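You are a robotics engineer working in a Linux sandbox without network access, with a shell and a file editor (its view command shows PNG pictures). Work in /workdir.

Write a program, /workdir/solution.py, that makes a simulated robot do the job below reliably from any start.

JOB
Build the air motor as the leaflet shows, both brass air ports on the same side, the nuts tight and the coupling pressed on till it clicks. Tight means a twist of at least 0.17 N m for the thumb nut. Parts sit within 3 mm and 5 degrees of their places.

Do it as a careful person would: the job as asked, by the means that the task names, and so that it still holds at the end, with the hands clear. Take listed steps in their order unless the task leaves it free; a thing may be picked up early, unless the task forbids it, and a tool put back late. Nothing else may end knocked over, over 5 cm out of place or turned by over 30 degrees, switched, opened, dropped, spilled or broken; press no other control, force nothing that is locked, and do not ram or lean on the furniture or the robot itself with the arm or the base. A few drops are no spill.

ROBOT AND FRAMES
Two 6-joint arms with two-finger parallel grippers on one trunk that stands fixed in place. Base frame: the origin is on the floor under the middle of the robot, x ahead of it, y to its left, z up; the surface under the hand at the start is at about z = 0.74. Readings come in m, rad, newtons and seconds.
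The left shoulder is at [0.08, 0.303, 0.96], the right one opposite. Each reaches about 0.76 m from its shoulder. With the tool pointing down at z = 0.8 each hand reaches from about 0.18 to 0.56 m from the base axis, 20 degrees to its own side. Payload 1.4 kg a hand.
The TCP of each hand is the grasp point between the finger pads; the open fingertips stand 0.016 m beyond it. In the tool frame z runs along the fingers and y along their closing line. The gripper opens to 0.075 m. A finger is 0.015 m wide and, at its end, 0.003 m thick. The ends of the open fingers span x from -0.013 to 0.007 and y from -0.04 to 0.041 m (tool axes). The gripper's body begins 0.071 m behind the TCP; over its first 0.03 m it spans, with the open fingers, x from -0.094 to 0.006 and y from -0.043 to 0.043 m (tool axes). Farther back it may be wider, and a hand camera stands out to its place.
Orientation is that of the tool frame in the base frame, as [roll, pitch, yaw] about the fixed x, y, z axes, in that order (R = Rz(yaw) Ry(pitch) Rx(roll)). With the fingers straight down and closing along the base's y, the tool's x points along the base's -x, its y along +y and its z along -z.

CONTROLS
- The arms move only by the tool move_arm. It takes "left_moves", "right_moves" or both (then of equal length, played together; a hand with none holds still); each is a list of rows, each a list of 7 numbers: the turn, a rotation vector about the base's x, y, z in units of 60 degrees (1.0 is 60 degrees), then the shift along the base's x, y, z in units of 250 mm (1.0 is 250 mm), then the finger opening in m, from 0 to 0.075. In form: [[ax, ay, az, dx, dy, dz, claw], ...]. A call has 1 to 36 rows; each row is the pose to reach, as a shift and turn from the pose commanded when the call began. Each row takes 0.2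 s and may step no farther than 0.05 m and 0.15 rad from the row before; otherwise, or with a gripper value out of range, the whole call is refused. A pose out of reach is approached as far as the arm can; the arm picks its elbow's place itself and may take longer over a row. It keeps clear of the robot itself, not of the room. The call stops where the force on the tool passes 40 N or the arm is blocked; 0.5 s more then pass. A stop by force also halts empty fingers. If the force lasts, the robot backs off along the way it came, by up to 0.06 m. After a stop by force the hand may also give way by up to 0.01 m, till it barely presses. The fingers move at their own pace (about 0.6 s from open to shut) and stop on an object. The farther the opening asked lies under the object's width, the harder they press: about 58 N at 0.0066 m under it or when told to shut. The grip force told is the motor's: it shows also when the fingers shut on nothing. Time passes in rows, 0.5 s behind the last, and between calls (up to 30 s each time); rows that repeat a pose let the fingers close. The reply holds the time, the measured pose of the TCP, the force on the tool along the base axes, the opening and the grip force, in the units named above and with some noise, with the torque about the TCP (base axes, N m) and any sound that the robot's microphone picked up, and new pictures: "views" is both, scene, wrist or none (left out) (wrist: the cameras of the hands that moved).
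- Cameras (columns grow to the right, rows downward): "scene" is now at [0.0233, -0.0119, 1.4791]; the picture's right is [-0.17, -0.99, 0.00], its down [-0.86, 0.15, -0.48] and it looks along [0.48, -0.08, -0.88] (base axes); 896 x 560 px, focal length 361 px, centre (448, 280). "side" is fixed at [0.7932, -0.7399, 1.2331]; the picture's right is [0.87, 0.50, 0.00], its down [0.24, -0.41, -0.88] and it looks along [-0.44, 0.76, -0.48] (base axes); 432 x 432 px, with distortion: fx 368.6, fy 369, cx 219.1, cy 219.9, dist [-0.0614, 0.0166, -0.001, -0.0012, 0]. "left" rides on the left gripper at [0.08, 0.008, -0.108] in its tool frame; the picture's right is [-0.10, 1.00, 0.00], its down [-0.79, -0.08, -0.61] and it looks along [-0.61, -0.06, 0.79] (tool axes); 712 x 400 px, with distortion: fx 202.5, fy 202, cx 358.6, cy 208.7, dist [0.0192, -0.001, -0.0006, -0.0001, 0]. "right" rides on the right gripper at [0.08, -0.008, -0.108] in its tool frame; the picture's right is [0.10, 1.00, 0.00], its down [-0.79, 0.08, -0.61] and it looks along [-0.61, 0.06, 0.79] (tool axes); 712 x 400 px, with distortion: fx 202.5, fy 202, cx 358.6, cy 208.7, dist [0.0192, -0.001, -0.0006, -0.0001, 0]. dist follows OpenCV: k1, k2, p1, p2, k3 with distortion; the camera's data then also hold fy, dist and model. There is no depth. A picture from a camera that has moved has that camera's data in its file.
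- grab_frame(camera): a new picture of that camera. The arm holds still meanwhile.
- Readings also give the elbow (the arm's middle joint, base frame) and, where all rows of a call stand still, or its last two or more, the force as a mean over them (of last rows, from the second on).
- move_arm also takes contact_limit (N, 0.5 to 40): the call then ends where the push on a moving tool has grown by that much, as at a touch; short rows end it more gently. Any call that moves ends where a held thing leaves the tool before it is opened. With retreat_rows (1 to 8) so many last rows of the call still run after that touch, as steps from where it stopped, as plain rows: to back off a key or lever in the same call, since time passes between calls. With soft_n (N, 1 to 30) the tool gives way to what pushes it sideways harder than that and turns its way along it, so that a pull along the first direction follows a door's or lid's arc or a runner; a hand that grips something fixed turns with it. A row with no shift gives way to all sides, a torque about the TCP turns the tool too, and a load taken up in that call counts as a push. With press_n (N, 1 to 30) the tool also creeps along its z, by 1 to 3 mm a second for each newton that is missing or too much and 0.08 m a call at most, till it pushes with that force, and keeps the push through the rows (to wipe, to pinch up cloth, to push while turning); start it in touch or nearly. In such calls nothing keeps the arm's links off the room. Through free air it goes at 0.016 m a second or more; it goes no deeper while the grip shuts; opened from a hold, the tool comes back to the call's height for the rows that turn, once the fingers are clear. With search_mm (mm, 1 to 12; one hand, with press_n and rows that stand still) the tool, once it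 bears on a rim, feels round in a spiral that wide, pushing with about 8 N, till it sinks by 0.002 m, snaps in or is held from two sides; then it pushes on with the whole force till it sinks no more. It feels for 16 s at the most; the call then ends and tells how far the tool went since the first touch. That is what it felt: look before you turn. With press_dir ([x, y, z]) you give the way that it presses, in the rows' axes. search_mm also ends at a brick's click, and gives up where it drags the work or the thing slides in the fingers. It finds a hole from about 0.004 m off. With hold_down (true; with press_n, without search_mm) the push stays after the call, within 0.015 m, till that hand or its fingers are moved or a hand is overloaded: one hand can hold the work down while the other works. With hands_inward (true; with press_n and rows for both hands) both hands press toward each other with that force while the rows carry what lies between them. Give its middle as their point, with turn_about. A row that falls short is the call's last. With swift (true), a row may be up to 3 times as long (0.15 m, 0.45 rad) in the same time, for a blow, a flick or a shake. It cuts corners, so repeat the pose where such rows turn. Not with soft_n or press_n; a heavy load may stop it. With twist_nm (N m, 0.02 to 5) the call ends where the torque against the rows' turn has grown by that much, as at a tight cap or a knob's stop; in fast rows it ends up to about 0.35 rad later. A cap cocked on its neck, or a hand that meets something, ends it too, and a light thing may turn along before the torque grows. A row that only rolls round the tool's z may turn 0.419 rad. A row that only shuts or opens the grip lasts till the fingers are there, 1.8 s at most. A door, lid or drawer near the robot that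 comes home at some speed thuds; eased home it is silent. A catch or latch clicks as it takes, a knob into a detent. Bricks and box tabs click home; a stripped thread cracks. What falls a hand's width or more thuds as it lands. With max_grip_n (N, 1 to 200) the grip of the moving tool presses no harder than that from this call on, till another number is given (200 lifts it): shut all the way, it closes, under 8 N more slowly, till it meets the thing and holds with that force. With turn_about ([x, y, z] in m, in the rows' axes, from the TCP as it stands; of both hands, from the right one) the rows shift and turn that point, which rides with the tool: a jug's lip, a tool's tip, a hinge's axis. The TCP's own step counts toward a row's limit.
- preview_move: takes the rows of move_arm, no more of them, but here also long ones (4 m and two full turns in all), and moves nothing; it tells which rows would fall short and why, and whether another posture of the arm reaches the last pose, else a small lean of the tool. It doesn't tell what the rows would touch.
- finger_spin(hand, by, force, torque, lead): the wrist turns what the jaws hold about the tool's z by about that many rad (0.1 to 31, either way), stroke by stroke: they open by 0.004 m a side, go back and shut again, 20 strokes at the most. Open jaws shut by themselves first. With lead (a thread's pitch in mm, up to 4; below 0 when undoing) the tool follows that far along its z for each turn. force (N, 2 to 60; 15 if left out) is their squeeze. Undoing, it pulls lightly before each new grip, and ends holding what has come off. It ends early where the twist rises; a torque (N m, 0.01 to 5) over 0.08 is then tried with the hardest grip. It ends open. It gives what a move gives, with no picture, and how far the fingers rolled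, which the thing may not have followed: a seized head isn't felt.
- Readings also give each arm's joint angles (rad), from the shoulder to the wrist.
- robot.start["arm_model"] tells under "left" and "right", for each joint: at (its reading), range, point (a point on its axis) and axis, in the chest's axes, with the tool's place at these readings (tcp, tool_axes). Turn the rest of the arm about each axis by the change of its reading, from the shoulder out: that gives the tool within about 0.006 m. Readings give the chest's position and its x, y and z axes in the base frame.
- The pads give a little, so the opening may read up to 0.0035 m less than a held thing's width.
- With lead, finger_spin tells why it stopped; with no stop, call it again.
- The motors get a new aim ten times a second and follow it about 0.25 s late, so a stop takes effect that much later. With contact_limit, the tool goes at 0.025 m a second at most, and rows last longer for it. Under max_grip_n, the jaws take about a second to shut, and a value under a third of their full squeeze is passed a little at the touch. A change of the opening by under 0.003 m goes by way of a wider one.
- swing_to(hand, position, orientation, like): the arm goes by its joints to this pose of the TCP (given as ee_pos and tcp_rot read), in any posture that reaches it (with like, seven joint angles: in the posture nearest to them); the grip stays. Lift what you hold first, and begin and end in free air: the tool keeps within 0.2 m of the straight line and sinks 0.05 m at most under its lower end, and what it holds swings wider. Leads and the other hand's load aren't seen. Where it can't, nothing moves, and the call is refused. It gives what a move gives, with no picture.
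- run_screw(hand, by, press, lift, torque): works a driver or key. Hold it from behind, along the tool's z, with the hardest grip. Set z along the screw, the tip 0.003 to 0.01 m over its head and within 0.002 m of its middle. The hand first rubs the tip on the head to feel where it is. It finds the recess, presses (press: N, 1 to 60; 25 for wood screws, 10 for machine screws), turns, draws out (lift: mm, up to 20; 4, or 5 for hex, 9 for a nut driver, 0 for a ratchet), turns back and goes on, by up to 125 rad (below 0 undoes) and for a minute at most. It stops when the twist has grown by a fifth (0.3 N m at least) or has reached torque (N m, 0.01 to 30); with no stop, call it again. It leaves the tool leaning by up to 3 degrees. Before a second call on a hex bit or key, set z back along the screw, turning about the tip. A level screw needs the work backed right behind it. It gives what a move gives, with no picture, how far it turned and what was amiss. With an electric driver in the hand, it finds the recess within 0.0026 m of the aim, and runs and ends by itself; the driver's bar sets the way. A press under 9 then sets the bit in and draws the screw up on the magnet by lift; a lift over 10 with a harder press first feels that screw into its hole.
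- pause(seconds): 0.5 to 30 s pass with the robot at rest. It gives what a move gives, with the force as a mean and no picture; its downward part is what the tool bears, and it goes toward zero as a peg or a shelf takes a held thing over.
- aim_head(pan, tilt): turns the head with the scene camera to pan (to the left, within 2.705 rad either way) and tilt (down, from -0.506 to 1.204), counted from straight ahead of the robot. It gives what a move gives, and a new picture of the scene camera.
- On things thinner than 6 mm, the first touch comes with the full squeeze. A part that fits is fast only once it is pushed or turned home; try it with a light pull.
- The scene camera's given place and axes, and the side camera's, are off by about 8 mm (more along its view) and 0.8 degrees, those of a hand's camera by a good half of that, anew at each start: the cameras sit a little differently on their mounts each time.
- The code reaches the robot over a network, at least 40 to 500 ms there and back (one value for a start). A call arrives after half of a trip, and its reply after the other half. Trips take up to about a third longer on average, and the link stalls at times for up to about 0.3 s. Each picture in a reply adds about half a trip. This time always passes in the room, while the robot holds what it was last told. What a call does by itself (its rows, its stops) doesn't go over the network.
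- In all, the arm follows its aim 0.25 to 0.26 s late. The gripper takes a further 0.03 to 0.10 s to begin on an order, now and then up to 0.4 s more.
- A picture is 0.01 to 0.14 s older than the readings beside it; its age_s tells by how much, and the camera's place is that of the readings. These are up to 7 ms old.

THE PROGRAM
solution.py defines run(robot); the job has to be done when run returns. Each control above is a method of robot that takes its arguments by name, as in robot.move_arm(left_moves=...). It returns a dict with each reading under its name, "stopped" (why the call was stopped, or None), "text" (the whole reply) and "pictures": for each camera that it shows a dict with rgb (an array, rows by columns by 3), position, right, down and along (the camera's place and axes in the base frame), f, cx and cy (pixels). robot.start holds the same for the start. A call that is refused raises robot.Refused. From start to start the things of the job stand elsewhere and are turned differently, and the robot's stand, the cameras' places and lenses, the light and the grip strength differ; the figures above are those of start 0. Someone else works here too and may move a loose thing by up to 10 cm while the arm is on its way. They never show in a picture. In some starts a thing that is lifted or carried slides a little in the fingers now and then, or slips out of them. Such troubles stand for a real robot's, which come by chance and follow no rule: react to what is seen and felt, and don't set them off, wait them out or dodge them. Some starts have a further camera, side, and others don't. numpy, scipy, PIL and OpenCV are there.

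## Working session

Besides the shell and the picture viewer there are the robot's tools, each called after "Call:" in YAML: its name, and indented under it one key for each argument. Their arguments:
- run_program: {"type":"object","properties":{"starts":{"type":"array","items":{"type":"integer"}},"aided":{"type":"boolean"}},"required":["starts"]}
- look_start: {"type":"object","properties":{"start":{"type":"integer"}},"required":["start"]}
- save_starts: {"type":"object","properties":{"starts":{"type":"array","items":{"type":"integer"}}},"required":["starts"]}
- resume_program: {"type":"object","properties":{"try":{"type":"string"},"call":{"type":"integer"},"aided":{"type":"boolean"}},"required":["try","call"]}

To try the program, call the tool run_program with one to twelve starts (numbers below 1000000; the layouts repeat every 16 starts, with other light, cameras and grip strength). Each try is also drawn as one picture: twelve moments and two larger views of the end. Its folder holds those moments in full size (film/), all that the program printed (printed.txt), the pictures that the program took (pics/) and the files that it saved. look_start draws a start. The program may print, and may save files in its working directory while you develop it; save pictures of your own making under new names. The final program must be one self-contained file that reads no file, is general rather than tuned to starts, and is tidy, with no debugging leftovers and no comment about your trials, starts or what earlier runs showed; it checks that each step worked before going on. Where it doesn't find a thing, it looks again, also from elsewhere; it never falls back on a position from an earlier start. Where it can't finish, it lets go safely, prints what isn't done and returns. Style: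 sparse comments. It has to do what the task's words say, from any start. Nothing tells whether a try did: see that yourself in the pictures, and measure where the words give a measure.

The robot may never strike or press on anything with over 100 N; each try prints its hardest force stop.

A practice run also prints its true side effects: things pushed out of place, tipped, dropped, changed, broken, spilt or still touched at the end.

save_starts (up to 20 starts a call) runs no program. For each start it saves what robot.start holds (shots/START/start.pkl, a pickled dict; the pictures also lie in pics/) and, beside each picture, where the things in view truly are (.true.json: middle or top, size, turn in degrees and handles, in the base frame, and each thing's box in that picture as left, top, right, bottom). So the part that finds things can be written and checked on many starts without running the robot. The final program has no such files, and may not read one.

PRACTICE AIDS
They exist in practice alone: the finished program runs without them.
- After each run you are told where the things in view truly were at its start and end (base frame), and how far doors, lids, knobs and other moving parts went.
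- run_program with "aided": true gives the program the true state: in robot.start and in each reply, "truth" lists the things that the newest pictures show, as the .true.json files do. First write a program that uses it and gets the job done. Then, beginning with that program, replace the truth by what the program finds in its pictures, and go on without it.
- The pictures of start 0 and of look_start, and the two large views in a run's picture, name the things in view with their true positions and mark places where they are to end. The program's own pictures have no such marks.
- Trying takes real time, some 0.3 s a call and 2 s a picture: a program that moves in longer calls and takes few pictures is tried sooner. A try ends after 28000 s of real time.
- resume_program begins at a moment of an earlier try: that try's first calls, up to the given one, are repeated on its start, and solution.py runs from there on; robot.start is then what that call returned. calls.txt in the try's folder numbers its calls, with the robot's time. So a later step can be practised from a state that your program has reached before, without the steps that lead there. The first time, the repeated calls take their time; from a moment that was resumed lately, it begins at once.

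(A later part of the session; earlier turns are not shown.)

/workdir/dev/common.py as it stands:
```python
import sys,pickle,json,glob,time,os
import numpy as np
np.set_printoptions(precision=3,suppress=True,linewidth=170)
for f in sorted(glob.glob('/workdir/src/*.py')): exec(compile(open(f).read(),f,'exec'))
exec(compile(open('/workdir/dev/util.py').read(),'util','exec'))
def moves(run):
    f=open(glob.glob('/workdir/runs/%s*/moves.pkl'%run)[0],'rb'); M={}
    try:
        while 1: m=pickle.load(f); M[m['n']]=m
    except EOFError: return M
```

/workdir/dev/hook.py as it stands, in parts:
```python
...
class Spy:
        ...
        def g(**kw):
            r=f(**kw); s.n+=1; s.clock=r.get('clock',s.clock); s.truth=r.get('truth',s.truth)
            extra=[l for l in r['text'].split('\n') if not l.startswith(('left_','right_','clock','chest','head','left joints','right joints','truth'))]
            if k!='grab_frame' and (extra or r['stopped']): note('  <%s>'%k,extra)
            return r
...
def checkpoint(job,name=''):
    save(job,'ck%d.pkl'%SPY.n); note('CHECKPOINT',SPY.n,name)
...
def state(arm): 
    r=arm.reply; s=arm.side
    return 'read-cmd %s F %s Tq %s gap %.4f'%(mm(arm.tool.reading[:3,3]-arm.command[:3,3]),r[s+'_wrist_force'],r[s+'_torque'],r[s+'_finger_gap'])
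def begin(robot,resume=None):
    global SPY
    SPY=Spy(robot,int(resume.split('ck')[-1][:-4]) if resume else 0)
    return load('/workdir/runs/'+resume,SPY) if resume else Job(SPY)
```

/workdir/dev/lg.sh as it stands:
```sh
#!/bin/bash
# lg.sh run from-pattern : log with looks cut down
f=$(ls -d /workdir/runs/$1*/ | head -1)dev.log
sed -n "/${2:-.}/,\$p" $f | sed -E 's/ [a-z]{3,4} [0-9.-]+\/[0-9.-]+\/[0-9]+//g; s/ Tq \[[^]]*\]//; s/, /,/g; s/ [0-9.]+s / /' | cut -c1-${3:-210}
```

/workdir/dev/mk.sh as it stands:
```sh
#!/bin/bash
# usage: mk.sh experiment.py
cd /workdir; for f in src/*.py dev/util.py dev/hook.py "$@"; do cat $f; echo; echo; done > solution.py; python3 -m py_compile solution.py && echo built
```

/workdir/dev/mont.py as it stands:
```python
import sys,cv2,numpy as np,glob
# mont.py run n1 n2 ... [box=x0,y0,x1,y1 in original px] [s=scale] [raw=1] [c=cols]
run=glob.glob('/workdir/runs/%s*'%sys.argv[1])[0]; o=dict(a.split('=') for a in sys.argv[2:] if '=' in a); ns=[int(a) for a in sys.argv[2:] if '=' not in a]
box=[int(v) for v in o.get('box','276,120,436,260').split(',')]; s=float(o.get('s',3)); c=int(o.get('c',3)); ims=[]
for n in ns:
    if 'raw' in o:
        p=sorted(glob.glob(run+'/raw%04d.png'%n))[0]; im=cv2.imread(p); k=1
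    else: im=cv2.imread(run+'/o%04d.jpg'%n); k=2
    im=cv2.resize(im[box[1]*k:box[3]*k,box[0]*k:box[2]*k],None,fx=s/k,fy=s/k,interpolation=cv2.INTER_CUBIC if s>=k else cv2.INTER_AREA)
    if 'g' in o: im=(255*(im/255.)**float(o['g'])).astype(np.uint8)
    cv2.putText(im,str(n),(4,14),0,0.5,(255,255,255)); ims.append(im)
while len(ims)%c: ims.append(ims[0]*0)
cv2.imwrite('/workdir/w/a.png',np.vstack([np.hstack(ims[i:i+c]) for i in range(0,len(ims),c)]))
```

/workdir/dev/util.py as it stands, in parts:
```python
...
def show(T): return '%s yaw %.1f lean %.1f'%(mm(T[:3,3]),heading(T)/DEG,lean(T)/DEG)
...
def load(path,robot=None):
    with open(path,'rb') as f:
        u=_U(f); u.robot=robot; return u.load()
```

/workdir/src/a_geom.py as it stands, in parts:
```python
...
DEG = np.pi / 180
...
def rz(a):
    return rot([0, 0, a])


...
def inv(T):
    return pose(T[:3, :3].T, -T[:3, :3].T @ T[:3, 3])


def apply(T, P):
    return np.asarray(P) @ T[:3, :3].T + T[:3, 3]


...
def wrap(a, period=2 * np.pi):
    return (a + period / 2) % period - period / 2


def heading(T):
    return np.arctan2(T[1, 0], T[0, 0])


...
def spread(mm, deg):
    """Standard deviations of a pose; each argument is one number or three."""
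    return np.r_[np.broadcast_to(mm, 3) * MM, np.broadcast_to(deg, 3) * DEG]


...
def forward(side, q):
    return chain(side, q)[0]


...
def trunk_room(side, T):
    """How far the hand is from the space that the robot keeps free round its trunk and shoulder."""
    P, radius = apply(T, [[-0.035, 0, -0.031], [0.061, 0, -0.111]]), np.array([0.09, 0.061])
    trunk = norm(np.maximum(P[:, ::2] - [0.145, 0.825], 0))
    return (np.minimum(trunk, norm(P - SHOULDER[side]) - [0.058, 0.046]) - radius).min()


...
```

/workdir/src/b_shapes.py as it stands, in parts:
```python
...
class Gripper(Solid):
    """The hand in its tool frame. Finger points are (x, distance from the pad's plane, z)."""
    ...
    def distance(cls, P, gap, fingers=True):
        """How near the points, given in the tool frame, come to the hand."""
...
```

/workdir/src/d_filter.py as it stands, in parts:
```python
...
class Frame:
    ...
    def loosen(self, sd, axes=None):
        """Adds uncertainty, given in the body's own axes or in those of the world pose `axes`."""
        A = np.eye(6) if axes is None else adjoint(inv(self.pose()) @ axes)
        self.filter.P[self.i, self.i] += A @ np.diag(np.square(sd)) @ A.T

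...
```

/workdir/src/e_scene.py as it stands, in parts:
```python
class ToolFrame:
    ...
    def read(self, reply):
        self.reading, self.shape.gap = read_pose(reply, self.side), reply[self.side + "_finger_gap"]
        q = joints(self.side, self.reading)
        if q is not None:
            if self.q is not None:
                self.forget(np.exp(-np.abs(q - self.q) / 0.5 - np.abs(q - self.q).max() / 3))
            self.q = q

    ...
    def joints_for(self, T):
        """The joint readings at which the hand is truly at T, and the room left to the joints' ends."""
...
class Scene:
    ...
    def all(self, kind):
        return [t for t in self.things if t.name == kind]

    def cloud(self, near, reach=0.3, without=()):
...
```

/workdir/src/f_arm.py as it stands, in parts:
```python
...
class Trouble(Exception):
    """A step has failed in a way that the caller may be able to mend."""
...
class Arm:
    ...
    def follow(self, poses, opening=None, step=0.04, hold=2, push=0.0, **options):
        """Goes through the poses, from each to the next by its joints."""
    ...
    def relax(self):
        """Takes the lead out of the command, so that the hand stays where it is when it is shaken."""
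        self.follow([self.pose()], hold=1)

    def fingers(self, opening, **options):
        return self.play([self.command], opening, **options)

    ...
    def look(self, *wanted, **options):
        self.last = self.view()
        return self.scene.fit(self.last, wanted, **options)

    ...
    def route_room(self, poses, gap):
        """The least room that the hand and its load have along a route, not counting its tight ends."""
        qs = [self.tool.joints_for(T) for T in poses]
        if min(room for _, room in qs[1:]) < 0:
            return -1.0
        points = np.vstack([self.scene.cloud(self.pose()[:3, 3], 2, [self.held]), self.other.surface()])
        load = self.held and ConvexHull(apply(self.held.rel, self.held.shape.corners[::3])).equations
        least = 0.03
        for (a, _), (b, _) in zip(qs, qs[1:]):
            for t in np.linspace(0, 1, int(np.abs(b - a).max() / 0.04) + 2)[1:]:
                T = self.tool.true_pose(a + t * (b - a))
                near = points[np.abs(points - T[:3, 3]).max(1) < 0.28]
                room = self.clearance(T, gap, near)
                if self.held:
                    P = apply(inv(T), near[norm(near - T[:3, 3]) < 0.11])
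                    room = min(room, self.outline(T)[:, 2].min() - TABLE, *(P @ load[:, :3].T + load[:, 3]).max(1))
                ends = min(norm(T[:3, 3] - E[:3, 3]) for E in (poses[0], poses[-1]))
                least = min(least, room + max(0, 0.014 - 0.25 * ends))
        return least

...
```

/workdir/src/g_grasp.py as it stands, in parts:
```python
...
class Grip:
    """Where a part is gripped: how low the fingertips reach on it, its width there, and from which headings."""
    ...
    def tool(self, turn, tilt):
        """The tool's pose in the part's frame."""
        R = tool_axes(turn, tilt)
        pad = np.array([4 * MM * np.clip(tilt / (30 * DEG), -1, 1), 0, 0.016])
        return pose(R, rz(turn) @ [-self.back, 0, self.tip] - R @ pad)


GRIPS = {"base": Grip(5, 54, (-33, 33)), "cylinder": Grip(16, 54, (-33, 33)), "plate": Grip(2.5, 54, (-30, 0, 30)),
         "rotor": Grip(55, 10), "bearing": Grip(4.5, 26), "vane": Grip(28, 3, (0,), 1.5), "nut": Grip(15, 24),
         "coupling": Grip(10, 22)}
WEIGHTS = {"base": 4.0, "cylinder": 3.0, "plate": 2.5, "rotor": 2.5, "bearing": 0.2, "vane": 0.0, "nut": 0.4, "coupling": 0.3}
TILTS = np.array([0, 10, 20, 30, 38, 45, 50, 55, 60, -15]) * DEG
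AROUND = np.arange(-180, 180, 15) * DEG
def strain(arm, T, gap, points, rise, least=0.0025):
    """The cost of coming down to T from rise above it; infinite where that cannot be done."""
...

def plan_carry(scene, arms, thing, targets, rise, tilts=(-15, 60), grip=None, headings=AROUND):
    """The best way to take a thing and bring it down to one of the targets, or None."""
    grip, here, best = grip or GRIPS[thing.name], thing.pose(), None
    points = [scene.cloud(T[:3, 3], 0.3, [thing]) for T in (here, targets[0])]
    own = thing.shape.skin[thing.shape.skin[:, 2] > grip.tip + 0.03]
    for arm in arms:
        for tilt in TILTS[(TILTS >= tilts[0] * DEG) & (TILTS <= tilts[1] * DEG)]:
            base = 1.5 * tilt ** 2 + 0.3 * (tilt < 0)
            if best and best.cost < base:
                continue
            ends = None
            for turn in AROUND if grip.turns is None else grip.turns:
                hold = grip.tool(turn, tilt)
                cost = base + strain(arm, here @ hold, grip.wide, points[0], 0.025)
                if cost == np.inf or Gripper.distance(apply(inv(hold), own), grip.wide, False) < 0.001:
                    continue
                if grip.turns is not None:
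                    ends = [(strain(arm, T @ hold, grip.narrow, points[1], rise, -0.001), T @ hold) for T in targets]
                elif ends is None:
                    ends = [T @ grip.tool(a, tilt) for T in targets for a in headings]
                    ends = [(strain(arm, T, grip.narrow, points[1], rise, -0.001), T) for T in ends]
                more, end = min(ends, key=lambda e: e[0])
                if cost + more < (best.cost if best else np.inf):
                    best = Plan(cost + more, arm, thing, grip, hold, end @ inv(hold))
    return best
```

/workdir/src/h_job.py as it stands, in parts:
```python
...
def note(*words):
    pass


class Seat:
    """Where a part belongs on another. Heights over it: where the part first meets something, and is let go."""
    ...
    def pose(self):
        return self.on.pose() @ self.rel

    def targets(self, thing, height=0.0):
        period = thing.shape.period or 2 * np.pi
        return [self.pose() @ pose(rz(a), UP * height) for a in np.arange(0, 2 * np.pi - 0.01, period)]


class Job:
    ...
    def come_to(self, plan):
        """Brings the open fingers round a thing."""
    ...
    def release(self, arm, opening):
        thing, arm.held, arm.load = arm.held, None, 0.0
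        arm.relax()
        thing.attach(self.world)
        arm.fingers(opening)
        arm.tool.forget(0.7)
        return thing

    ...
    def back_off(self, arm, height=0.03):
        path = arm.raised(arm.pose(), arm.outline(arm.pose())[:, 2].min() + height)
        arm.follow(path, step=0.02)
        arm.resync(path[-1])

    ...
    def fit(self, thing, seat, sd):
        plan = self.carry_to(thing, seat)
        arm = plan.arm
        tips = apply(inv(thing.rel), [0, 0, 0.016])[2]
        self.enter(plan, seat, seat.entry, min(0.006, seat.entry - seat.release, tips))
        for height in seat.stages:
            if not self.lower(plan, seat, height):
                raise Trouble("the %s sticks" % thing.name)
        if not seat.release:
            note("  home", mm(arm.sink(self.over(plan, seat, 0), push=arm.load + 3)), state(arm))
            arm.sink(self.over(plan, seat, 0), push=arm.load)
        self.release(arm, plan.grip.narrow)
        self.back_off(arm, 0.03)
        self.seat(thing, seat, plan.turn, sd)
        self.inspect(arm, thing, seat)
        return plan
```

```bash
cd /workdir; dev/lg.sh 019 . 190 | sed 's/ Eba.*//'
```

```text
  25    0.0 PLAN bearing left 2.13 [525.3,145.8,786.6] yaw 74.0 lean 180.0 [280.1,-40.1,772.0] yaw 129.8 lean 180.0
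  28   46.7   look l bear* 0.61/0.49/1  | dbea [1.6,-1.9,-1.7,0.3,0.2,-0.2] Ebe[0.3,-0.1,0.0] z26-34
  31   50.5   look l bear* 0.67/0.46/7  | dbea [1.2,0.7,1.2,0.2,-0.0,-0.2] Ebe[0.5,-0.1,-0.0] z26-34
  33   53.9   at grip [0.6,0.2,0.1]
  34   54.9   relaxed [0.4,-0.3,0.0]
  35   54.9   look l bear* 0.64/0.45/1  | dbea [-0.2,0.3,0.4,-0.0,0.0,-0.0] Ebe[0.5,-0.0,-0.0] z26-34
  36   57.0 closed 0.0244 [-0.3,0.1,-0.5]
  37   58.5   lifted bearing [0.7,-0.7,2.7] read-cmd [-1.0,0.7,-3.4] F [1.8,-0.9,-1.0] gap 0.0244
  38   58.5   look l bear* 0.72/0.42/0  | dbea [0.1,-0.1,0.1,-0.0,-0.1,0.0] Ebe[0.6,0.1,0.3] z48-56
  40   62.7   look l bear* 0.79/0.52/0 base* 0.78/0.73/2  | dbea [0.1,0.0,-0.0,-0.1,0.0,-0.0] Ebe[0.0,-0.1,0.1] z91-99 t1
  40   62.7 CHECKPOINT 40 held
  44   68.2   look l base* 0.74/0.43/7 bear* 0.67/0.33/0  | dbea [-0.0,0.0,0.0,-0.0,0.1,-0.0] Ebe[-0.6,-0.0,-0.1] z21-29
  46   71.5   lined up [0.5,-0.8,1.2] read-cmd [-0.0,0.5,-0.4] F [0.5,-1.2,-0.2] gap 0.0244
  47   73.0   lower bearing 3.5 [1.3,-0.4,6.4] read-cmd [1.0,-0.8,3.1] F [0.0,0.2,1.9] gap 0.0244
  48   78.0   wiggle 2.0 [0.4,0.6,3.4] read-cmd [2.1,-2.3,4.1] F [0.8,-0.3,1.7] gap 0.0244
  52   81.6   look l base* 0.75/0.55/1 bear* 0.62/0.35/0  | dbea [-0.1,0.1,0.6,1.1,0.4,0.3] Ebe[-0.6,0.0,0.3] z8-16
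  52   81.6 INSPECT bearing True [0.0,0.3,0.2] yaw -165.0 lean 1.2
  52   81.6 CHECKPOINT 52 bearing
  52   81.6 PLAN cylinder left 0.74 [287.6,103.2,772.0] yaw 159.9 lean 180.0 [279.7,-40.7,788.0] yaw 162.9 lean 180.0
  54   86.5   look l cyli* 0.85/0.68/1  | dcyl [0.1,0.1,0.1,-0.1,0.1,-0.0] Ecy[-0.2,-0.0,-0.0] z0-40 y-0
  57   90.4   look l cyli* 0.80/0.79/2  | dcyl [-0.3,0.4,0.2,-0.0,0.1,-0.0] Ecy[-0.3,-0.0,-0.0] z0-40 y-0
  59   93.7   at grip [-0.8,0.1,0.1]
  60   94.8   relaxed [-0.6,0.3,-0.0]
  61   94.8   look l cyli* 0.77/0.83/1  | dcyl [0.2,-0.2,-0.1,-0.0,-0.0,0.0] Ecy[-0.3,-0.0,-0.0] z0-40 y0
  62   97.5 closed 0.0535 [-0.5,0.6,-0.2]
  63   99.0   lifted cylinder [-1.0,1.6,-0.1] read-cmd [-1.1,1.1,-4.1] F [0.2,-0.4,-2.2] gap 0.0535
  64   99.0   look l cyli* 0.85/0.79/1  | dcyl [0.0,0.1,-0.1,-0.1,0.3,-0.1] Ecy[-0.0,0.1,-0.3] z24-65 t1 y-0
  66  103.5   look l cyli* 0.82/0.85/0 bear* 0.63/0.46/0 base* 0.84/0.45/3  | dcyl [-0.0,0.1,0.0,0.1,-0.0,-0.0] Ecy[0.3,-0.8,0.1] z107-150 t1 y-0
  66  103.5 CHECKPOINT 66 held
  70  108.6   look l cyli* 0.80/0.85/0 base* 0.85/0.32/0 bear* 0.62/0.23/1  | dcyl [-0.0,0.0,0.0,0.0,-0.0,-0.0] Ecy[-0.0,-0.7,-1.1] z87-128 t1 y-0
  72  112.4   lined up [0.3,-0.1,-0.1] read-cmd [0.0,0.5,-1.5] F [-0.2,-0.5,-1.3] gap 0.0535
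  73  114.5   lower cylinder 60.0 [0.0,-0.5,59.2] read-cmd [0.3,1.4,-2.3] F [-1.7,2.2,-1.9] gap 0.0535
  74  116.8   lower cylinder 48.0 [-1.0,-0.2,48.6] read-cmd [0.5,0.7,-0.9] F [0.3,0.1,-0.3] gap 0.0535
  75  119.3   lower cylinder 36.0 [-0.9,-0.5,36.0] read-cmd [0.5,1.1,-1.4] F [-1.5,0.9,-1.4] gap 0.0535
  76  121.8   lower cylinder 24.0 [-0.6,-0.1,23.7] read-cmd [-0.0,1.2,-1.6] F [0.8,-0.9,-0.7] gap 0.0535
  77  124.1   lower cylinder 12.0 [-0.7,0.1,11.6] read-cmd [-0.3,1.1,-1.7] F [-1.5,0.8,-1.3] gap 0.0535
  78  126.2   lower cylinder 4.0 [-1.1,-0.2,5.1] read-cmd [0.2,1.3,-0.2] F [0.3,-0.5,-0.3] gap 0.0535
  79  128.1   lower cylinder 0.0 [-0.9,-0.2,1.7] read-cmd [-0.0,1.3,0.4] F [-1.0,0.5,0.7] gap 0.0535
  80  133.0   wiggle 2.0 [0.2,-1.2,-0.1] read-cmd [1.0,-0.4,-2.5] F [0.6,-2.0,-0.5] gap 0.0535
  81  134.3   home [-1.0,-1.6,0.9] read-cmd [3.2,-5.9,12.1] F [-0.3,1.2,5.8] gap 0.0535
  86  139.3   look l cyli* 0.72/0.78/1 bear* 0.53/0.20/3 base* 0.62/0.06/3  | dcyl [0.2,-1.2,-1.0,-0.3,0.3,-0.1] Ecy[0.0,-1.0,0.1] z16-56 y-0
  86  139.3 INSPECT cylinder True [-0.2,-0.1,0.1] yaw 0.1 lean 0.4
  86  139.3 CHECKPOINT 86 cylinder
  86  139.3 PLAN rotor left 0.68 [389.8,257.2,811.0] yaw 175.8 lean 180.0 [279.8,-40.9,818.5] yaw 129.7 lean 180.0
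  88  147.1   look l roto* 0.69/0.45/1  | drot [0.6,1.5,0.5,0.2,-0.0,-0.0] Ero[-0.2,0.2,-0.4] z0-77 y-0
  91  150.9   look l roto* 0.70/0.31/1  | drot [0.4,0.4,0.0,-0.0,-0.0,-0.0] Ero[-0.3,0.2,-0.4] z0-77 y-0
  93  154.4   at grip [-0.8,-0.0,-0.3]
  94  155.5   relaxed [-0.8,-0.2,-0.4]
  95  155.5   look l roto* 0.69/0.28/1  | drot [0.1,-0.1,0.2,-0.0,0.0,-0.0] Ero[-0.3,0.2,-0.4] z0-77 y-0
  96  157.5 closed 0.0093 [-0.9,-0.2,-0.2]
  97  159.0   lifted rotor [-1.1,0.5,3.3] read-cmd [-1.4,0.1,-7.6] F [-0.4,1.2,-3.0] gap 0.0093
  98  159.0   look l roto* 0.77/0.25/0  | drot [-0.2,0.0,-0.0,0.1,0.3,-0.2] Ero[0.3,0.9,0.6] z21-99 y-0
 100  163.3   look l cyli* 0.73/0.40/2 bear* 0.59/0.33/1 roto* 0.78/0.25/0 MISS base | drot [-0.0,-0.0,-0.0,-0.0,0.0,0.1] Ero[0.1,-0.7,-0.0] z95-173 y1
 100  163.3 CHECKPOINT 100 held
 104  168.6   look l cyli* 0.68/0.34/1 roto* 0.78/0.32/0 base* 0.51/0.08/2 MISS bearing | drot [-0.0,0.1,-0.1,0.1,-0.0,-0.1] Ero[-0.5,-0.7,0.1] z51-128 y-0
 106  172.4   lined up [-0.1,-0.3,1.0] read-cmd [-0.8,0.5,-5.4] F [-0.3,0.6,-1.9] gap 0.0093
 107  174.1   lower rotor 33.5 [-1.3,1.0,33.5] read-cmd [-0.7,-0.4,-4.9] F [-1.1,1.5,-2.8] gap 0.0093
 108  176.2   lower rotor 22.0 [-1.0,0.5,21.6] read-cmd [-0.8,0.4,-5.3] F [0.4,0.1,-2.3] gap 0.0093
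 109  178.1   lower rotor 11.0 [-1.8,0.5,11.5] read-cmd [-0.3,0.2,-4.4] F [0.2,-1.3,-1.7] gap 0.0093
 110  179.8   lower rotor 4.0 [-2.6,1.1,8.4] read-cmd [-0.1,-0.6,-0.5] F [1.8,-3.0,0.3] gap 0.0093
 111  184.7   wiggle 2.0 [0.2,0.4,-0.3] read-cmd [-0.6,-1.1,-5.5] F [0.7,-2.1,-1.1] gap 0.0093
 112  186.0   lower rotor 0.0 [-0.7,0.7,-0.2] read-cmd [-1.2,0.4,-5.0] F [0.6,-0.9,-1.8] gap 0.0093
 113  187.3   home [-0.1,0.2,0.7] read-cmd [1.7,-5.4,7.4] F [0.9,0.5,2.8] gap 0.0093
 118  192.3   look l cyli* 0.75/0.49/2 roto* 0.81/0.42/0 base* 0.64/0.20/0 MISS bearing | drot [0.1,0.6,0.8,0.6,0.2,-0.5] Ero[0.0,-0.1,0.8] z7-84 y0
 118  192.3 INSPECT rotor True [-0.1,0.1,0.6] yaw 14.8 lean 0.6
 118  192.3 CHECKPOINT 118 rotor
```

```bash
cd /workdir; python3 - <<'EOF'
p='src/g_grasp.py'; s=open(p).read()
s=s.replace('"rotor": Grip(55, 10),','"rotor": Grip(55, 10, range(0, 180, 15)),')
s=s.replace('"cylinder": 3.0','"cylinder": 1.7')
s=s.replace('WEIGHTS = ','SHAFT = Grip(63, 10, range(0, 180, 15))\nWEIGHTS = ')
open(p,'w').write(s)
p='src/h_job.py'; s=open(p).read()
s=s.replace('''        self.release(arm, plan.grip.narrow)
        self.back_off(arm, 0.03)''','''        self.release(arm, plan.grip.narrow)
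        self.back_off(arm, 0.03)''')
s+='''
    def turn_rotor(self, rotor, by):
        here = rotor.pose()
        plan = plan_carry(self.scene, self.arms, rotor, [here @ pose(rz(by))], 0.02, (0, 0), SHAFT, sweep=by)
        if not plan:
            raise Trouble("no hand can turn the rotor")
        arm = plan.arm
        note("TURN", by / DEG, arm.side, show(here @ plan.hold))
        self.come_to(plan)
        arm.fingers(0)
        hold, start = inv(rotor.pose()) @ arm.pose(), arm.pose()
        arm.follow([rotor.pose() @ pose(rz(a)) @ hold for a in np.linspace(0, by, 2 + int(abs(by) / 0.13))[1:]])
        done = by + wrap(heading(arm.pose()) - heading(start) - by)
        note("  turned", done / DEG, state(arm))
        arm.relax()
        arm.fingers(SHAFT.wide)
        rotor.rel = rotor.rel @ pose(rz(done))
        rotor.loosen(spread([0.2, 0.2, 0.2], [0.4, 0.4, 2]))
        self.base.loosen(spread([0.5, 0.5, 0], [0, 0, 0.7]))
        self.back_off(arm, 0.025)
        arm.look(rotor, *self.built)
        note("  rotor", show(rotor.rel))

    def fit_vane(self, vane, rotor, slot):
        angle = wrap(np.pi / 2 - heading(rotor.rel) - slot * np.pi / 2)
        if abs(angle) > 8 * DEG:
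            self.turn_rotor(rotor, angle)
        a = slot * np.pi / 2
        seat = Seat(rotor, [14.4 * np.cos(a), 14.4 * np.sin(a), 8.5], 39.7, 16, (30, 45), a, stages=(26, 16))
        self.fit(vane, seat, spread([1.2, 0.2, 0.3], [0.5, 1.5, 2]))
'''
open(p,'w').write(s)
p='src/g_grasp.py'; s=open(p).read()
s=s.replace("grip=None, headings=AROUND):","grip=None, headings=AROUND, sweep=0.0):")
s=s.replace("""                more, end = min(ends, key=lambda e: e[0])
""","""                more, end = min(ends, key=lambda e: e[0])
                if sweep and more < np.inf:
                    more += max(strain(arm, here @ pose(rz(a)) @ hold, grip.width, points[0], rise)
                                for a in np.linspace(0, sweep, 6)[1:-1])
""")
open(p,'w').write(s)
EOF
cat > dev/t10.py <<'EOF'
def run(robot):
    job=begin(robot,'019_start12/ck118.pkl'); sc=job.scene; base=job.base; rotor=sc.all('rotor')[0]
    for i,v in enumerate(sc.all('vane')):
        job.fit_vane(v,rotor,(1-i)%4); checkpoint(job,'vane')
EOF
dev/mk.sh dev/t10.py
```

```text
built
```

Call:
resume_program:
  try: "019_start12"
  call: 118
  aided: true

```text
start 12: the program crashed; ended at 232 s after 28 calls; force stops 0; side effects: vm vane0 is still touched; picture: runs/020_start12/film.png
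truly, at the start (base frame, m): motor base middle [0.499, 0.009, 0.781], turned -44.0 degrees; motor cylinder middle [0.289, 0.104, 0.76], turned 127.0 degrees; slotted rotor middle [0.39, 0.257, 0.779], turned -169.0 degrees; end plate middle [0.421, -0.207, 0.747], turned -56.0 degrees; ball bearing middle [0.525, 0.195, 0.77], turned -90.0 degrees; ball bearing middle [0.525, 0.146, 0.77], turned -91.0 degrees; fibre vane middle [0.52, -0.15, 0.765], turned 0.0 degrees; fibre vane middle [0.52, -0.19, 0.765], turned 0.0 degrees; fibre vane middle [0.52, -0.23, 0.765], turned 0.0 degrees; fibre vane middle [0.52, -0.27, 0.765], turned 0.0 degrees; thumb nut middle [0.587, -0.023, 0.753], turned 18.0 degrees; thumb nut middle [0.584, -0.184, 0.753], turned -39.0 degrees; drive coupling middle [0.397, 0.091, 0.756], turned 20.0 degrees
truly, at the end (base frame, m): motor base middle [0.281, -0.039, 0.781], turned 129.0 degrees; motor cylinder middle [0.281, -0.039, 0.776], turned 129.0 degrees; slotted rotor middle [0.28, -0.04, 0.786], turned 130.0 degrees; end plate middle [0.421, -0.207, 0.747], turned -56.0 degrees; ball bearing middle [0.525, 0.195, 0.77], turned -90.0 degrees; ball bearing middle [0.28, -0.04, 0.752], turned -40.0 degrees; fibre vane middle [0.519, -0.151, 0.785], turned 0.0 degrees; fibre vane middle [0.52, -0.19, 0.765], turned 0.0 degrees; fibre vane middle [0.52, -0.23, 0.765], turned 0.0 degrees; fibre vane middle [0.52, -0.27, 0.765], turned 0.0 degrees; thumb nut middle [0.587, -0.023, 0.753], turned 18.0 degrees; thumb nut middle [0.584, -0.184, 0.753], turned -39.0 degrees; drive coupling middle [0.397, 0.091, 0.756], turned 20.0 degrees; leaflet middle [0.768, 0.068, 0.873], turned -81.0 degrees
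__
scipy.spatial._qhull.QhullError: QH6154 Qhull precision error: Initial simplex is flat (facet 1 is coplanar with the interior point)

While executing:  | qhull i Qt
Options selected for Qhull 2020.2.r 2020/08/31:
  run-id 1807472499  incidence  Qtriangulate  _pre-merge  _zero-centrum
  _max-width 0.038  Error-roundoff 5.3e-17  _one-merge 3.7e-16
  _near-inside 1.9e-15  Visible-distance 1.1e-16  U-max-coplanar 1.1e-16
  Width-outside 2.1e-16  _wide-facet 6.4e-16  _maxoutside 4.3e-16

The input to qhull appears to be less than 3 dimensional, or a
computation has overflowed.

Qhull could not construct a clearly convex simplex from points:
- p0(v4): 0.013 0.0016 0.043
- p3(v3): 0.0013 -0.0015 0.0045
- p1(v2): 0.021 -0.0014 0.038
- p2(v1): -0.0066 0.0015 0.009

The center point is coplanar with a facet, or a vertex is coplanar
with a neighboring facet.  The maximum round off error for
computing distances is 5.3e-17.  The center point, facets and distances
to the center point are as follows:

center point 0.007108 6.488e-05  0.02362

facet p3 p1 p2 distance= -8.7e-19
facet p0 p1 p2 distance= -8.7e-19
facet p0 p3 p2 distance=    0
facet p0 p3 p1 distance= -8.7e-19

These points either have a maximum or minimum x-coordinate, or
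they maximize the determinant for k coordinates.  Trial points
are first selected from points that maximize a coordinate.

The min and max coordinates for each dimension are:
  0:  -0.006558   0.02077  difference= 0.02733
  1:  -0.001472  0.001602  difference= 0.003074
  2:  0.004456   0.04279  difference= 0.03834

If the input should be full dimensional, you have several options that
may determine an initial simplex:
  - use 'QJ'  to joggle the input and make it full dimensional
  - use 'QbB' to scale the points to the unit cube
  - use 'QR0' to randomly rotate the input for different maximum points
  - use 'Qs'  to search all points for the initial simplex
  - use 'En'  to specify a maximum roundoff error less than 5.3e-17.
  - trace execution with 'T3' to see the determinant for each point.

If the input is lower dimensional:
  - use 'QJ' to joggle the input and make it full dimensional
  - use 'Qbk:0Bk:0' to delete coordinate k from the input.  You should
    pick the coordinate with the least range.  The hull will have the
    correct topology.
  - determine the flat containing the points, rotate the points
    into a coordinate plane, and delete the other coordinates.
  - add one or more points to make the input full dimensional.
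```

```bash
cd /workdir; sed -i 's/self.held.shape.corners\[::3\]/self.held.shape.corners/' src/f_arm.py; dev/mk.sh dev/t10.py
```

```text
built
```

Call:
resume_program:
  try: "019_start12"
  call: 118
  aided: true

```text
start 12: the program crashed; ended at 449 s after 168 calls; force stops 0; side effects: none; picture: runs/021_start12/film.png
truly, at the start (base frame, m): motor base middle [0.499, 0.009, 0.781], turned -44.0 degrees; motor cylinder middle [0.289, 0.104, 0.76], turned 127.0 degrees; slotted rotor middle [0.39, 0.257, 0.779], turned -169.0 degrees; end plate middle [0.421, -0.207, 0.747], turned -56.0 degrees; ball bearing middle [0.525, 0.195, 0.77], turned -90.0 degrees; ball bearing middle [0.525, 0.146, 0.77], turned -91.0 degrees; fibre vane middle [0.52, -0.15, 0.765], turned 0.0 degrees; fibre vane middle [0.52, -0.19, 0.765], turned 0.0 degrees; fibre vane middle [0.52, -0.23, 0.765], turned 0.0 degrees; fibre vane middle [0.52, -0.27, 0.765], turned 0.0 degrees; thumb nut middle [0.587, -0.023, 0.753], turned 18.0 degrees; thumb nut middle [0.584, -0.184, 0.753], turned -39.0 degrees; drive coupling middle [0.397, 0.091, 0.756], turned 20.0 degrees
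truly, at the end (base frame, m): motor base middle [0.281, -0.039, 0.781], turned 129.0 degrees; motor cylinder middle [0.281, -0.039, 0.776], turned 130.0 degrees; slotted rotor middle [0.28, -0.04, 0.786], turned -51.0 degrees; end plate middle [0.421, -0.207, 0.747], turned -56.0 degrees; ball bearing middle [0.525, 0.195, 0.77], turned -90.0 degrees; fibre vane middle [0.29, -0.032, 0.775], turned -145.0 degrees; fibre vane middle [0.289, -0.052, 0.775], turned 124.0 degrees; fibre vane middle [0.226, 0.092, 0.741], turned -60.0 degrees; fibre vane middle [0.52, -0.27, 0.765], turned 0.0 degrees; thumb nut middle [0.587, -0.023, 0.753], turned 18.0 degrees; thumb nut middle [0.584, -0.184, 0.753], turned -39.0 degrees; drive coupling middle [0.397, 0.091, 0.756], turned 20.0 degrees
Traceback (most recent call last):
  File "solution.py", line 1543, in run
    job.fit_vane(v,rotor,(1-i)%4); checkpoint(job,'vane')
    ~~~~~~~~~~~~^^^^^^^^^^^^^^^^^
  File "solution.py", line 1440, in fit_vane
    self.fit(vane, seat, spread([1.2, 0.2, 0.3], [0.5, 1.5, 2]))
    ~~~~~~~~^^^^^^^^^^^^^^^^^^^^^^^^^^^^^^^^^^^^^^^^^^^^^^^^^^^^
  File "solution.py", line 1396, in fit
    plan = self.carry_to(thing, seat)
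  File "solution.py", line 1515, in _spycarry
    s.plan=_carry(s,*a,**kw); checkpoint(s,'held'); return s.plan
           ~~~~~~^^^^^^^^^^^
  File "solution.py", line 1320, in carry_to
    plan = self.fetch(thing, lambda: seat.targets(thing, seat.release), seat.entry - seat.release + 0.02, seat.tilts,
  File "solution.py", line 1299, in fetch
    raise Trouble("no hand can take the %s" % thing.name)
<run_path>.Trouble: no hand can take the vane
```

```bash
cd /workdir; dev/lg.sh 021 . 170 | sed 's/ Eba.*//; s/ F \[.*//' | head -90
```

```text
 118    0.0 TURN -14.818949124278404 left [280.2,-39.7,827.2] yaw 129.2 lean 179.4
 120  194.3   look l roto* 0.83/0.47/0  | drot [-0.2,-0.2,-0.1,-0.0,-0.1,0.1] Ero[0.1,-0.1,0.6] z7-84 y-1
 123  198.2   look l roto* 0.79/0.30/1  | drot [0.0,0.3,-0.3,0.1,0.1,0.0] Ero[0.0,-0.1,0.6] z7-84 y-1
 125  201.7   at grip [0.1,0.3,-0.0]
 126  202.8   relaxed [0.9,0.5,-0.2]
 127  202.8   look l roto* 0.75/0.24/0  | drot [0.3,0.1,-0.0,0.0,0.0,-0.0] Ero[-0.0,-0.1,0.6] z7-84 y-1
 129  206.3   turned -14.189682656715737 read-cmd [-0.5,-0.1,-0.1]
 133  209.9   look l cyli* 0.80/0.56/1 roto* 0.81/0.38/2 base* 0.71/0.17/1 MISS bearing | drot [-0.0,0.4,0.0,-0.3,0.2,0.1] Ero[-0.5,-0.3,0.7] z7-84 y-1
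 133  209.9   rotor [-0.1,0.4,8.1] yaw 1.4 lean 0.5
 133  209.9 PLAN vane right 2.30 [514.0,-149.9,789.8] yaw -180.0 lean 150.0 [263.8,-53.2,816.5] yaw -139.5 lean 150.2
 136  219.6   look r vane* 0.94/0.62/0  | dvan [-1.1,-1.3,-1.1,0.3,0.1,-0.2] Eva[0.0,-0.0,0.5] z6-45 y-0
 139  223.3   look r vane* 0.97/0.53/0  | dvan [0.6,-1.0,-0.5,0.1,0.0,-0.1] Eva[0.0,0.0,0.4] z6-45 y-0
 141  226.7   at grip [-1.1,-0.1,-0.4]
 142  227.8   relaxed [-0.7,-0.3,-0.9]
 143  227.8   look r vane* 0.95/0.53/0  | dvan [0.4,0.4,0.6,0.0,-0.1,0.1] Eva[0.1,-0.0,0.5] z6-45 y0
 144  229.7 closed 0.002 [-1.0,0.5,-0.7]
 145  231.2   lifted vane [0.9,0.2,4.5] read-cmd [-0.9,-0.1,-4.5]
 146  231.2   look r vane* 0.95/0.54/1  | dvan [0.3,0.2,0.1,0.2,-0.3,-0.0] Eva[0.4,-0.5,0.2] z27-66 t1 y0
 148  235.2   look r cyli* 0.91/0.73/1 base* 0.79/0.02/2 roto* 0.88/0.29/0 vane* 0.94/0.58/0 MISS bearing | dvan [0.2,0.1,0.0,0.1,-0.1,0.0] Eva[-0.6,-0.5,0.9] z94-134 t1 
 148  235.2 CHECKPOINT 148 held
 152  240.6   look r cyli* 0.93/0.77/0 base* 0.82/0.04/0 roto* 0.91/0.22/0 vane* 0.84/0.74/0 MISS bearing | dvan [0.1,0.0,-0.0,0.0,0.0,0.0] Eva[-0.1,-0.1,0.7] z60-100 y0 
 154  244.4   lined up [0.1,-0.5,0.7] read-cmd [0.8,0.4,0.6]
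 155  246.1   lower vane 33.7 [0.7,0.0,34.8] read-cmd [1.1,0.6,2.1]
 156  248.0   lower vane 26.0 [0.1,-0.4,26.8] read-cmd [0.9,-0.1,1.8]
 157  249.9   lower vane 16.0 [-0.1,-0.7,17.0] read-cmd [1.0,-0.5,1.9]
 161  253.6   look r cyli* 0.93/0.76/1 base* 0.82/0.03/0 roto* 0.89/0.27/0 vane* 0.69/0.21/1 MISS bearing | dvan [0.5,-1.1,1.9,0.5,0.4,-0.7] Eva[0.9,0.4,2.7] z16-55 y-0 E
 161  253.6 INSPECT vane True [-0.2,0.0,1.9] yaw 179.3 lean 0.7
 161  253.6 CHECKPOINT 161 vane
 161  253.6 TURN 88.45647716624208 left [279.3,-40.2,826.7] yaw 130.6 lean 179.7
 164  264.1   look l roto* 0.86/0.50/0  | drot [0.3,-0.4,-0.3,0.1,-0.0,-0.1] Ero[-0.5,-0.2,0.4] z7-84 y-1
 167  267.8   look l roto* 0.80/0.31/0  | drot [-0.1,-0.2,0.2,0.1,0.1,0.0] Ero[-0.6,-0.2,0.4] z7-84 y-1
 169  271.4   at grip [0.6,-0.0,-0.3]
 170  272.5   relaxed [1.1,0.4,-0.5]
 171  272.5   look l roto* 0.76/0.24/0  | drot [-0.2,0.6,-0.0,0.1,0.1,-0.1] Ero[-0.6,-0.3,0.4] z7-84 y-1
 173  278.1   turned 87.98214394621733 read-cmd [0.1,-0.8,0.5]
 177  281.7   look l cyli* 0.77/0.57/1 roto* 0.78/0.25/1 base* 0.62/0.13/1 vane* 0.74/0.20/1 MISS bearing | drot [0.4,0.6,-0.4,-0.3,0.2,-0.3] Ero[-0.6,-0.4,0.5] z7-84 y0 
 177  281.7   rotor [-0.1,0.5,7.8] yaw 88.6 lean 0.1
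 177  281.7 PLAN vane right 2.72 [514.0,-190.0,789.9] yaw 180.0 lean 150.0 [263.3,-53.0,816.2] yaw -141.8 lean 150.1
 180  290.9   look r vane* 0.92/0.65/0  | dvan [-0.4,-0.9,-1.0,0.3,0.0,-0.1] Eva[-0.0,-0.2,0.5] z6-45 y-0
 183  294.5   look r vane* 0.92/0.62/0  | dvan [0.3,-0.6,-0.2,0.1,0.0,-0.2] Eva[-0.0,-0.1,0.5] z6-45 y-0
 185  297.9   at grip [1.3,0.8,1.4]
 186  299.0   relaxed [0.8,-0.1,0.7]
 187  299.0   look r vane* 0.89/0.63/0  | dvan [0.2,0.1,0.1,-0.0,0.0,-0.0] Eva[-0.0,-0.1,0.5] z6-45 y-0
 188  300.9 closed 0.0019 [0.7,0.3,0.7]
 189  302.4   lifted vane [0.8,-0.1,4.1] read-cmd [-0.7,0.2,-4.2]
 190  302.4   look r vane* 0.92/0.60/0  | dvan [0.4,-0.0,0.1,0.0,-0.3,0.0] Eva[0.1,-0.7,0.3] z26-65 y0
 192  306.5   look r cyli* 0.91/0.74/1 base* 0.80/0.03/0 roto* 0.88/0.29/0 vane* 0.99/0.44/0 vane* 0.73/0.10/1 MISS bearing | dvan [0.1,0.0,0.0,0.0,-0.1,0.0] Eva[-0.1,-0.
 192  306.5 CHECKPOINT 192 held
 196  311.9   look r cyli* 0.92/0.77/1 base* 0.84/0.04/0 roto* 0.92/0.21/0 vane* 0.88/0.64/0 vane* 0.71/0.08/1 MISS bearing | dvan [0.0,-0.0,0.0,-0.0,-0.0,-0.0] Eva[-0.3,
 198  315.9   lined up [-0.0,-0.9,0.4] read-cmd [0.9,0.8,0.5]
 199  317.6   lower vane 33.7 [0.8,0.2,34.3] read-cmd [1.1,1.0,1.3]
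 200  319.5   lower vane 26.0 [-0.1,-0.2,26.4] read-cmd [0.7,0.1,1.1]
 201  321.4   lower vane 16.0 [0.3,-0.1,16.2] read-cmd [0.9,0.4,0.9]
 205  325.0   look r cyli* 0.91/0.77/1 base* 0.82/0.05/0 roto* 0.86/0.25/0 vane* 0.79/0.08/0 vane* 0.80/0.18/1 MISS bearing | dvan [0.7,-0.9,2.2,-1.1,0.3,-0.3] Eva[0.2,0.
 205  325.0 INSPECT vane True [-0.2,-0.1,2.3] yaw -179.9 lean 1.1
 205  325.0 CHECKPOINT 205 vane
 205  325.0 TURN 91.45360520742508 left [279.6,-40.5,826.9] yaw 127.7 lean 179.9
 208  335.4   look l roto* 0.87/0.50/1  | drot [-0.7,-0.0,-0.1,-0.0,-0.1,-0.0] Ero[-0.2,-0.3,0.5] z7-84 y-0
 211  339.2   look l roto* 0.77/0.32/1  | drot [-0.1,0.0,-0.3,0.0,-0.1,-0.1] Ero[-0.2,-0.3,0.4] z7-84 y-0
 213  342.7   at grip [0.5,-0.3,-0.0]
 214  343.8   relaxed [2.2,0.3,-0.5]
 215  343.8   look l roto* 0.74/0.24/0  | drot [1.1,-0.1,0.4,0.1,-0.1,-0.1] Ero[-0.2,-0.3,0.4] z7-84 y-0
 217  349.6   turned 90.8879698366715 read-cmd [0.3,-0.8,-0.4]
 221  353.2   look l cyli* 0.72/0.58/0 roto* 0.79/0.24/2 base* 0.59/0.11/2 vane* 0.85/0.20/2 MISS bearing vane | drot [0.0,-0.7,-0.5,0.5,-0.1,-1.0] Ero[-0.9,-0.4,0.4] z7-
 221  353.2   rotor [0.0,0.6,7.7] yaw 178.0 lean 0.2
 221  353.2 RELAY vane right 0.80 [518.5,-230.0,790.0] yaw 180.0 lean 180.0 [238.7,99.2,784.0] yaw -150.0 lean 180.0
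 224  362.6   look r vane* 0.96/0.76/0  | dvan [-0.5,-1.4,-0.6,0.6,0.2,-0.3] Eva[0.1,-0.2,0.5] z6-45 y-0
 227  366.2   look r vane* 0.94/0.73/0  | dvan [0.5,0.1,-0.2,0.1,-0.1,-0.1] Eva[0.0,-0.2,0.5] z6-45 y-0
 229  369.6   at grip [0.9,-0.2,0.9]
 230  370.6   relaxed [1.0,-0.6,0.6]
 231  370.6   look r vane* 0.93/0.71/0  | dvan [-0.3,0.1,0.1,-0.0,0.1,0.0] Eva[0.0,-0.2,0.5] z6-45 y-0
 232  372.6 closed 0.0019 [0.9,-0.6,0.5]
 233  374.1   lifted vane [0.8,-0.3,4.1] read-cmd [-0.8,0.3,-4.2]
 234  374.1   look r vane* 0.94/0.42/0  | dvan [-0.0,0.0,-0.0,0.0,0.0,0.0] Eva[0.2,-0.2,0.1] z27-66 t1 y0
 236  379.7   look r vane* 0.98/0.35/0  | dvan [0.0,0.0,0.0,0.0,-0.0,0.0] Eva[-0.3,0.3,1.6] z24-63 y0
 239  384.8   set down [-0.5,-1.1,-1.1] read-cmd [0.7,1.8,4.8]
 243  388.4   look r vane* 0.92/0.56/1  | dvan [0.4,-0.2,0.3,0.0,0.1,0.3] Eva[-0.6,0.9,0.5] z0-39 y0
 243  388.4 RELAY vane left 0.97 [240.1,101.2,784.0] yaw -149.9 lean 180.0 [239.2,101.3,784.0] yaw 120.0 lean 180.0
 246  398.0   look l vane* 0.91/0.46/1  | dvan [-0.5,-1.1,-0.2,-0.1,0.1,-0.2] Eva[-0.6,0.6,0.5] z0-39 y-0
 249  401.6   look l vane* 0.90/0.49/0  | dvan [-0.5,-0.4,-0.0,-0.0,-0.0,-0.2] Eva[-0.7,0.6,0.5] z0-39 y-0
 251  405.1   at grip [0.5,0.6,-0.4]
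 252  406.2   relaxed [1.0,-0.2,0.4]
 253  406.2   look l vane* 0.89/0.54/0  | dvan [0.3,0.3,-0.1,0.0,-0.0,0.0] Eva[-0.7,0.5,0.5] z0-39 y-0
 254  408.2 closed 0.002 [1.0,0.1,0.2]
 255  409.8   lifted vane [1.1,-0.9,1.9] read-cmd [-1.1,0.9,-1.8]
 256  409.8   look l vane* 0.95/0.20/0  | dvan [0.2,0.0,0.0,-0.0,-0.1,-0.0] Eva[-0.0,0.7,0.5] z23-62 y-0
 258  414.7   look l vane* 0.94/0.12/0  | dvan [0.0,-0.0,0.0,-0.0,-0.0,-0.0] Eva[0.1,-0.6,-0.9] z20-59 y-1
 261  419.4   set down [0.3,-0.0,0.6] read-cmd [0.1,0.2,2.2]
 265  423.1   look l vane* 0.95/0.33/0  | dvan [-0.5,0.3,0.0,0.0,0.0,-0.4] Eva[0.4,0.6,0.5] z0-39 y-1
 265  423.1 RELAY vane left 0.81 [238.6,101.9,784.0] yaw 120.0 lean 180.0 [239.2,101.3,784.0] yaw 120.0 lean 180.0
```

```bash
cd /workdir; python3 - <<'EOF'
exec(open('/workdir/dev/common.py').read())
job=load('runs/021_start12/ck205.pkl'); sc,view,w,kw=load('runs/021_start12/v0221.pkl'); sc.fit(view,w)
rotor=sc.all('rotor')[0]; arm=job.right; print(show(rotor.rel))
a=3*np.pi/2; seat=Seat(rotor,[14.4*np.cos(a),14.4*np.sin(a),8.5],39.7,16,(30,45),a); v=sc.all('vane')[2]; g=GRIPS['vane']
for T in seat.targets(v,seat.release):
  for tilt in (30,38,45):
    U=T@g.tool(0,tilt*DEG); q,room=arm.tool.joints_for(U)
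    if q is None: continue
    P=apply(inv(U),sc.cloud(U[:3,3],0.3,[v]))
    print(tilt,np.round(q/DEG),'room %.3f trunk %.4f'%(room,trunk_room('right',forward('right',q))),[round(Gripper.distance(P-h*U[2,:3],g.narrow)*1e3,1) for h in (0,.012,.03)],{t.name:round(Gripper.distance(apply(inv(U)@t.pose(),t.shape.skin),g.narrow)*1e3,1) for t in sc.things if t.parent is not None and t.parent.name or t.name=='base'})
EOF
python3 dev/mont.py 021_start12 148 152 161 177 196 205 box=276,130,436,290 s=3
```

```text
[0.0, 0.6, 7.7] yaw 178.0 lean 0.2
30 [ 55.   7. 140.  -0.  -8. -11.] room 0.025 trunk 0.0042 [np.float64(2.0), np.float64(2.4), np.float64(10.1)] {'base': np.float64(18.7), 'cylinder': np.float64(2.6), 'rotor': np.float64(2.0), 'bearing': 30.0, 'vane': np.float64(8.9)}
38 [ 57.   3. 149. -13. -11. -11.] room -0.079 trunk -0.0132 [np.float64(2.2), np.float64(4.2), np.float64(11.0)] {'base': np.float64(19.2), 'cylinder': np.float64(2.2), 'rotor': np.float64(2.5), 'bearing': 30.0, 'vane': np.float64(10.3)}
45 [ 59.   2. 156. -25. -15. -11.] room -0.172 trunk -0.0287 [np.float64(1.8), np.float64(4.2), np.float64(11.6)] {'base': np.float64(19.6), 'cylinder': np.float64(1.8), 'rotor': np.float64(2.2), 'bearing': 30.0, 'vane': np.float64(11.3)}
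```

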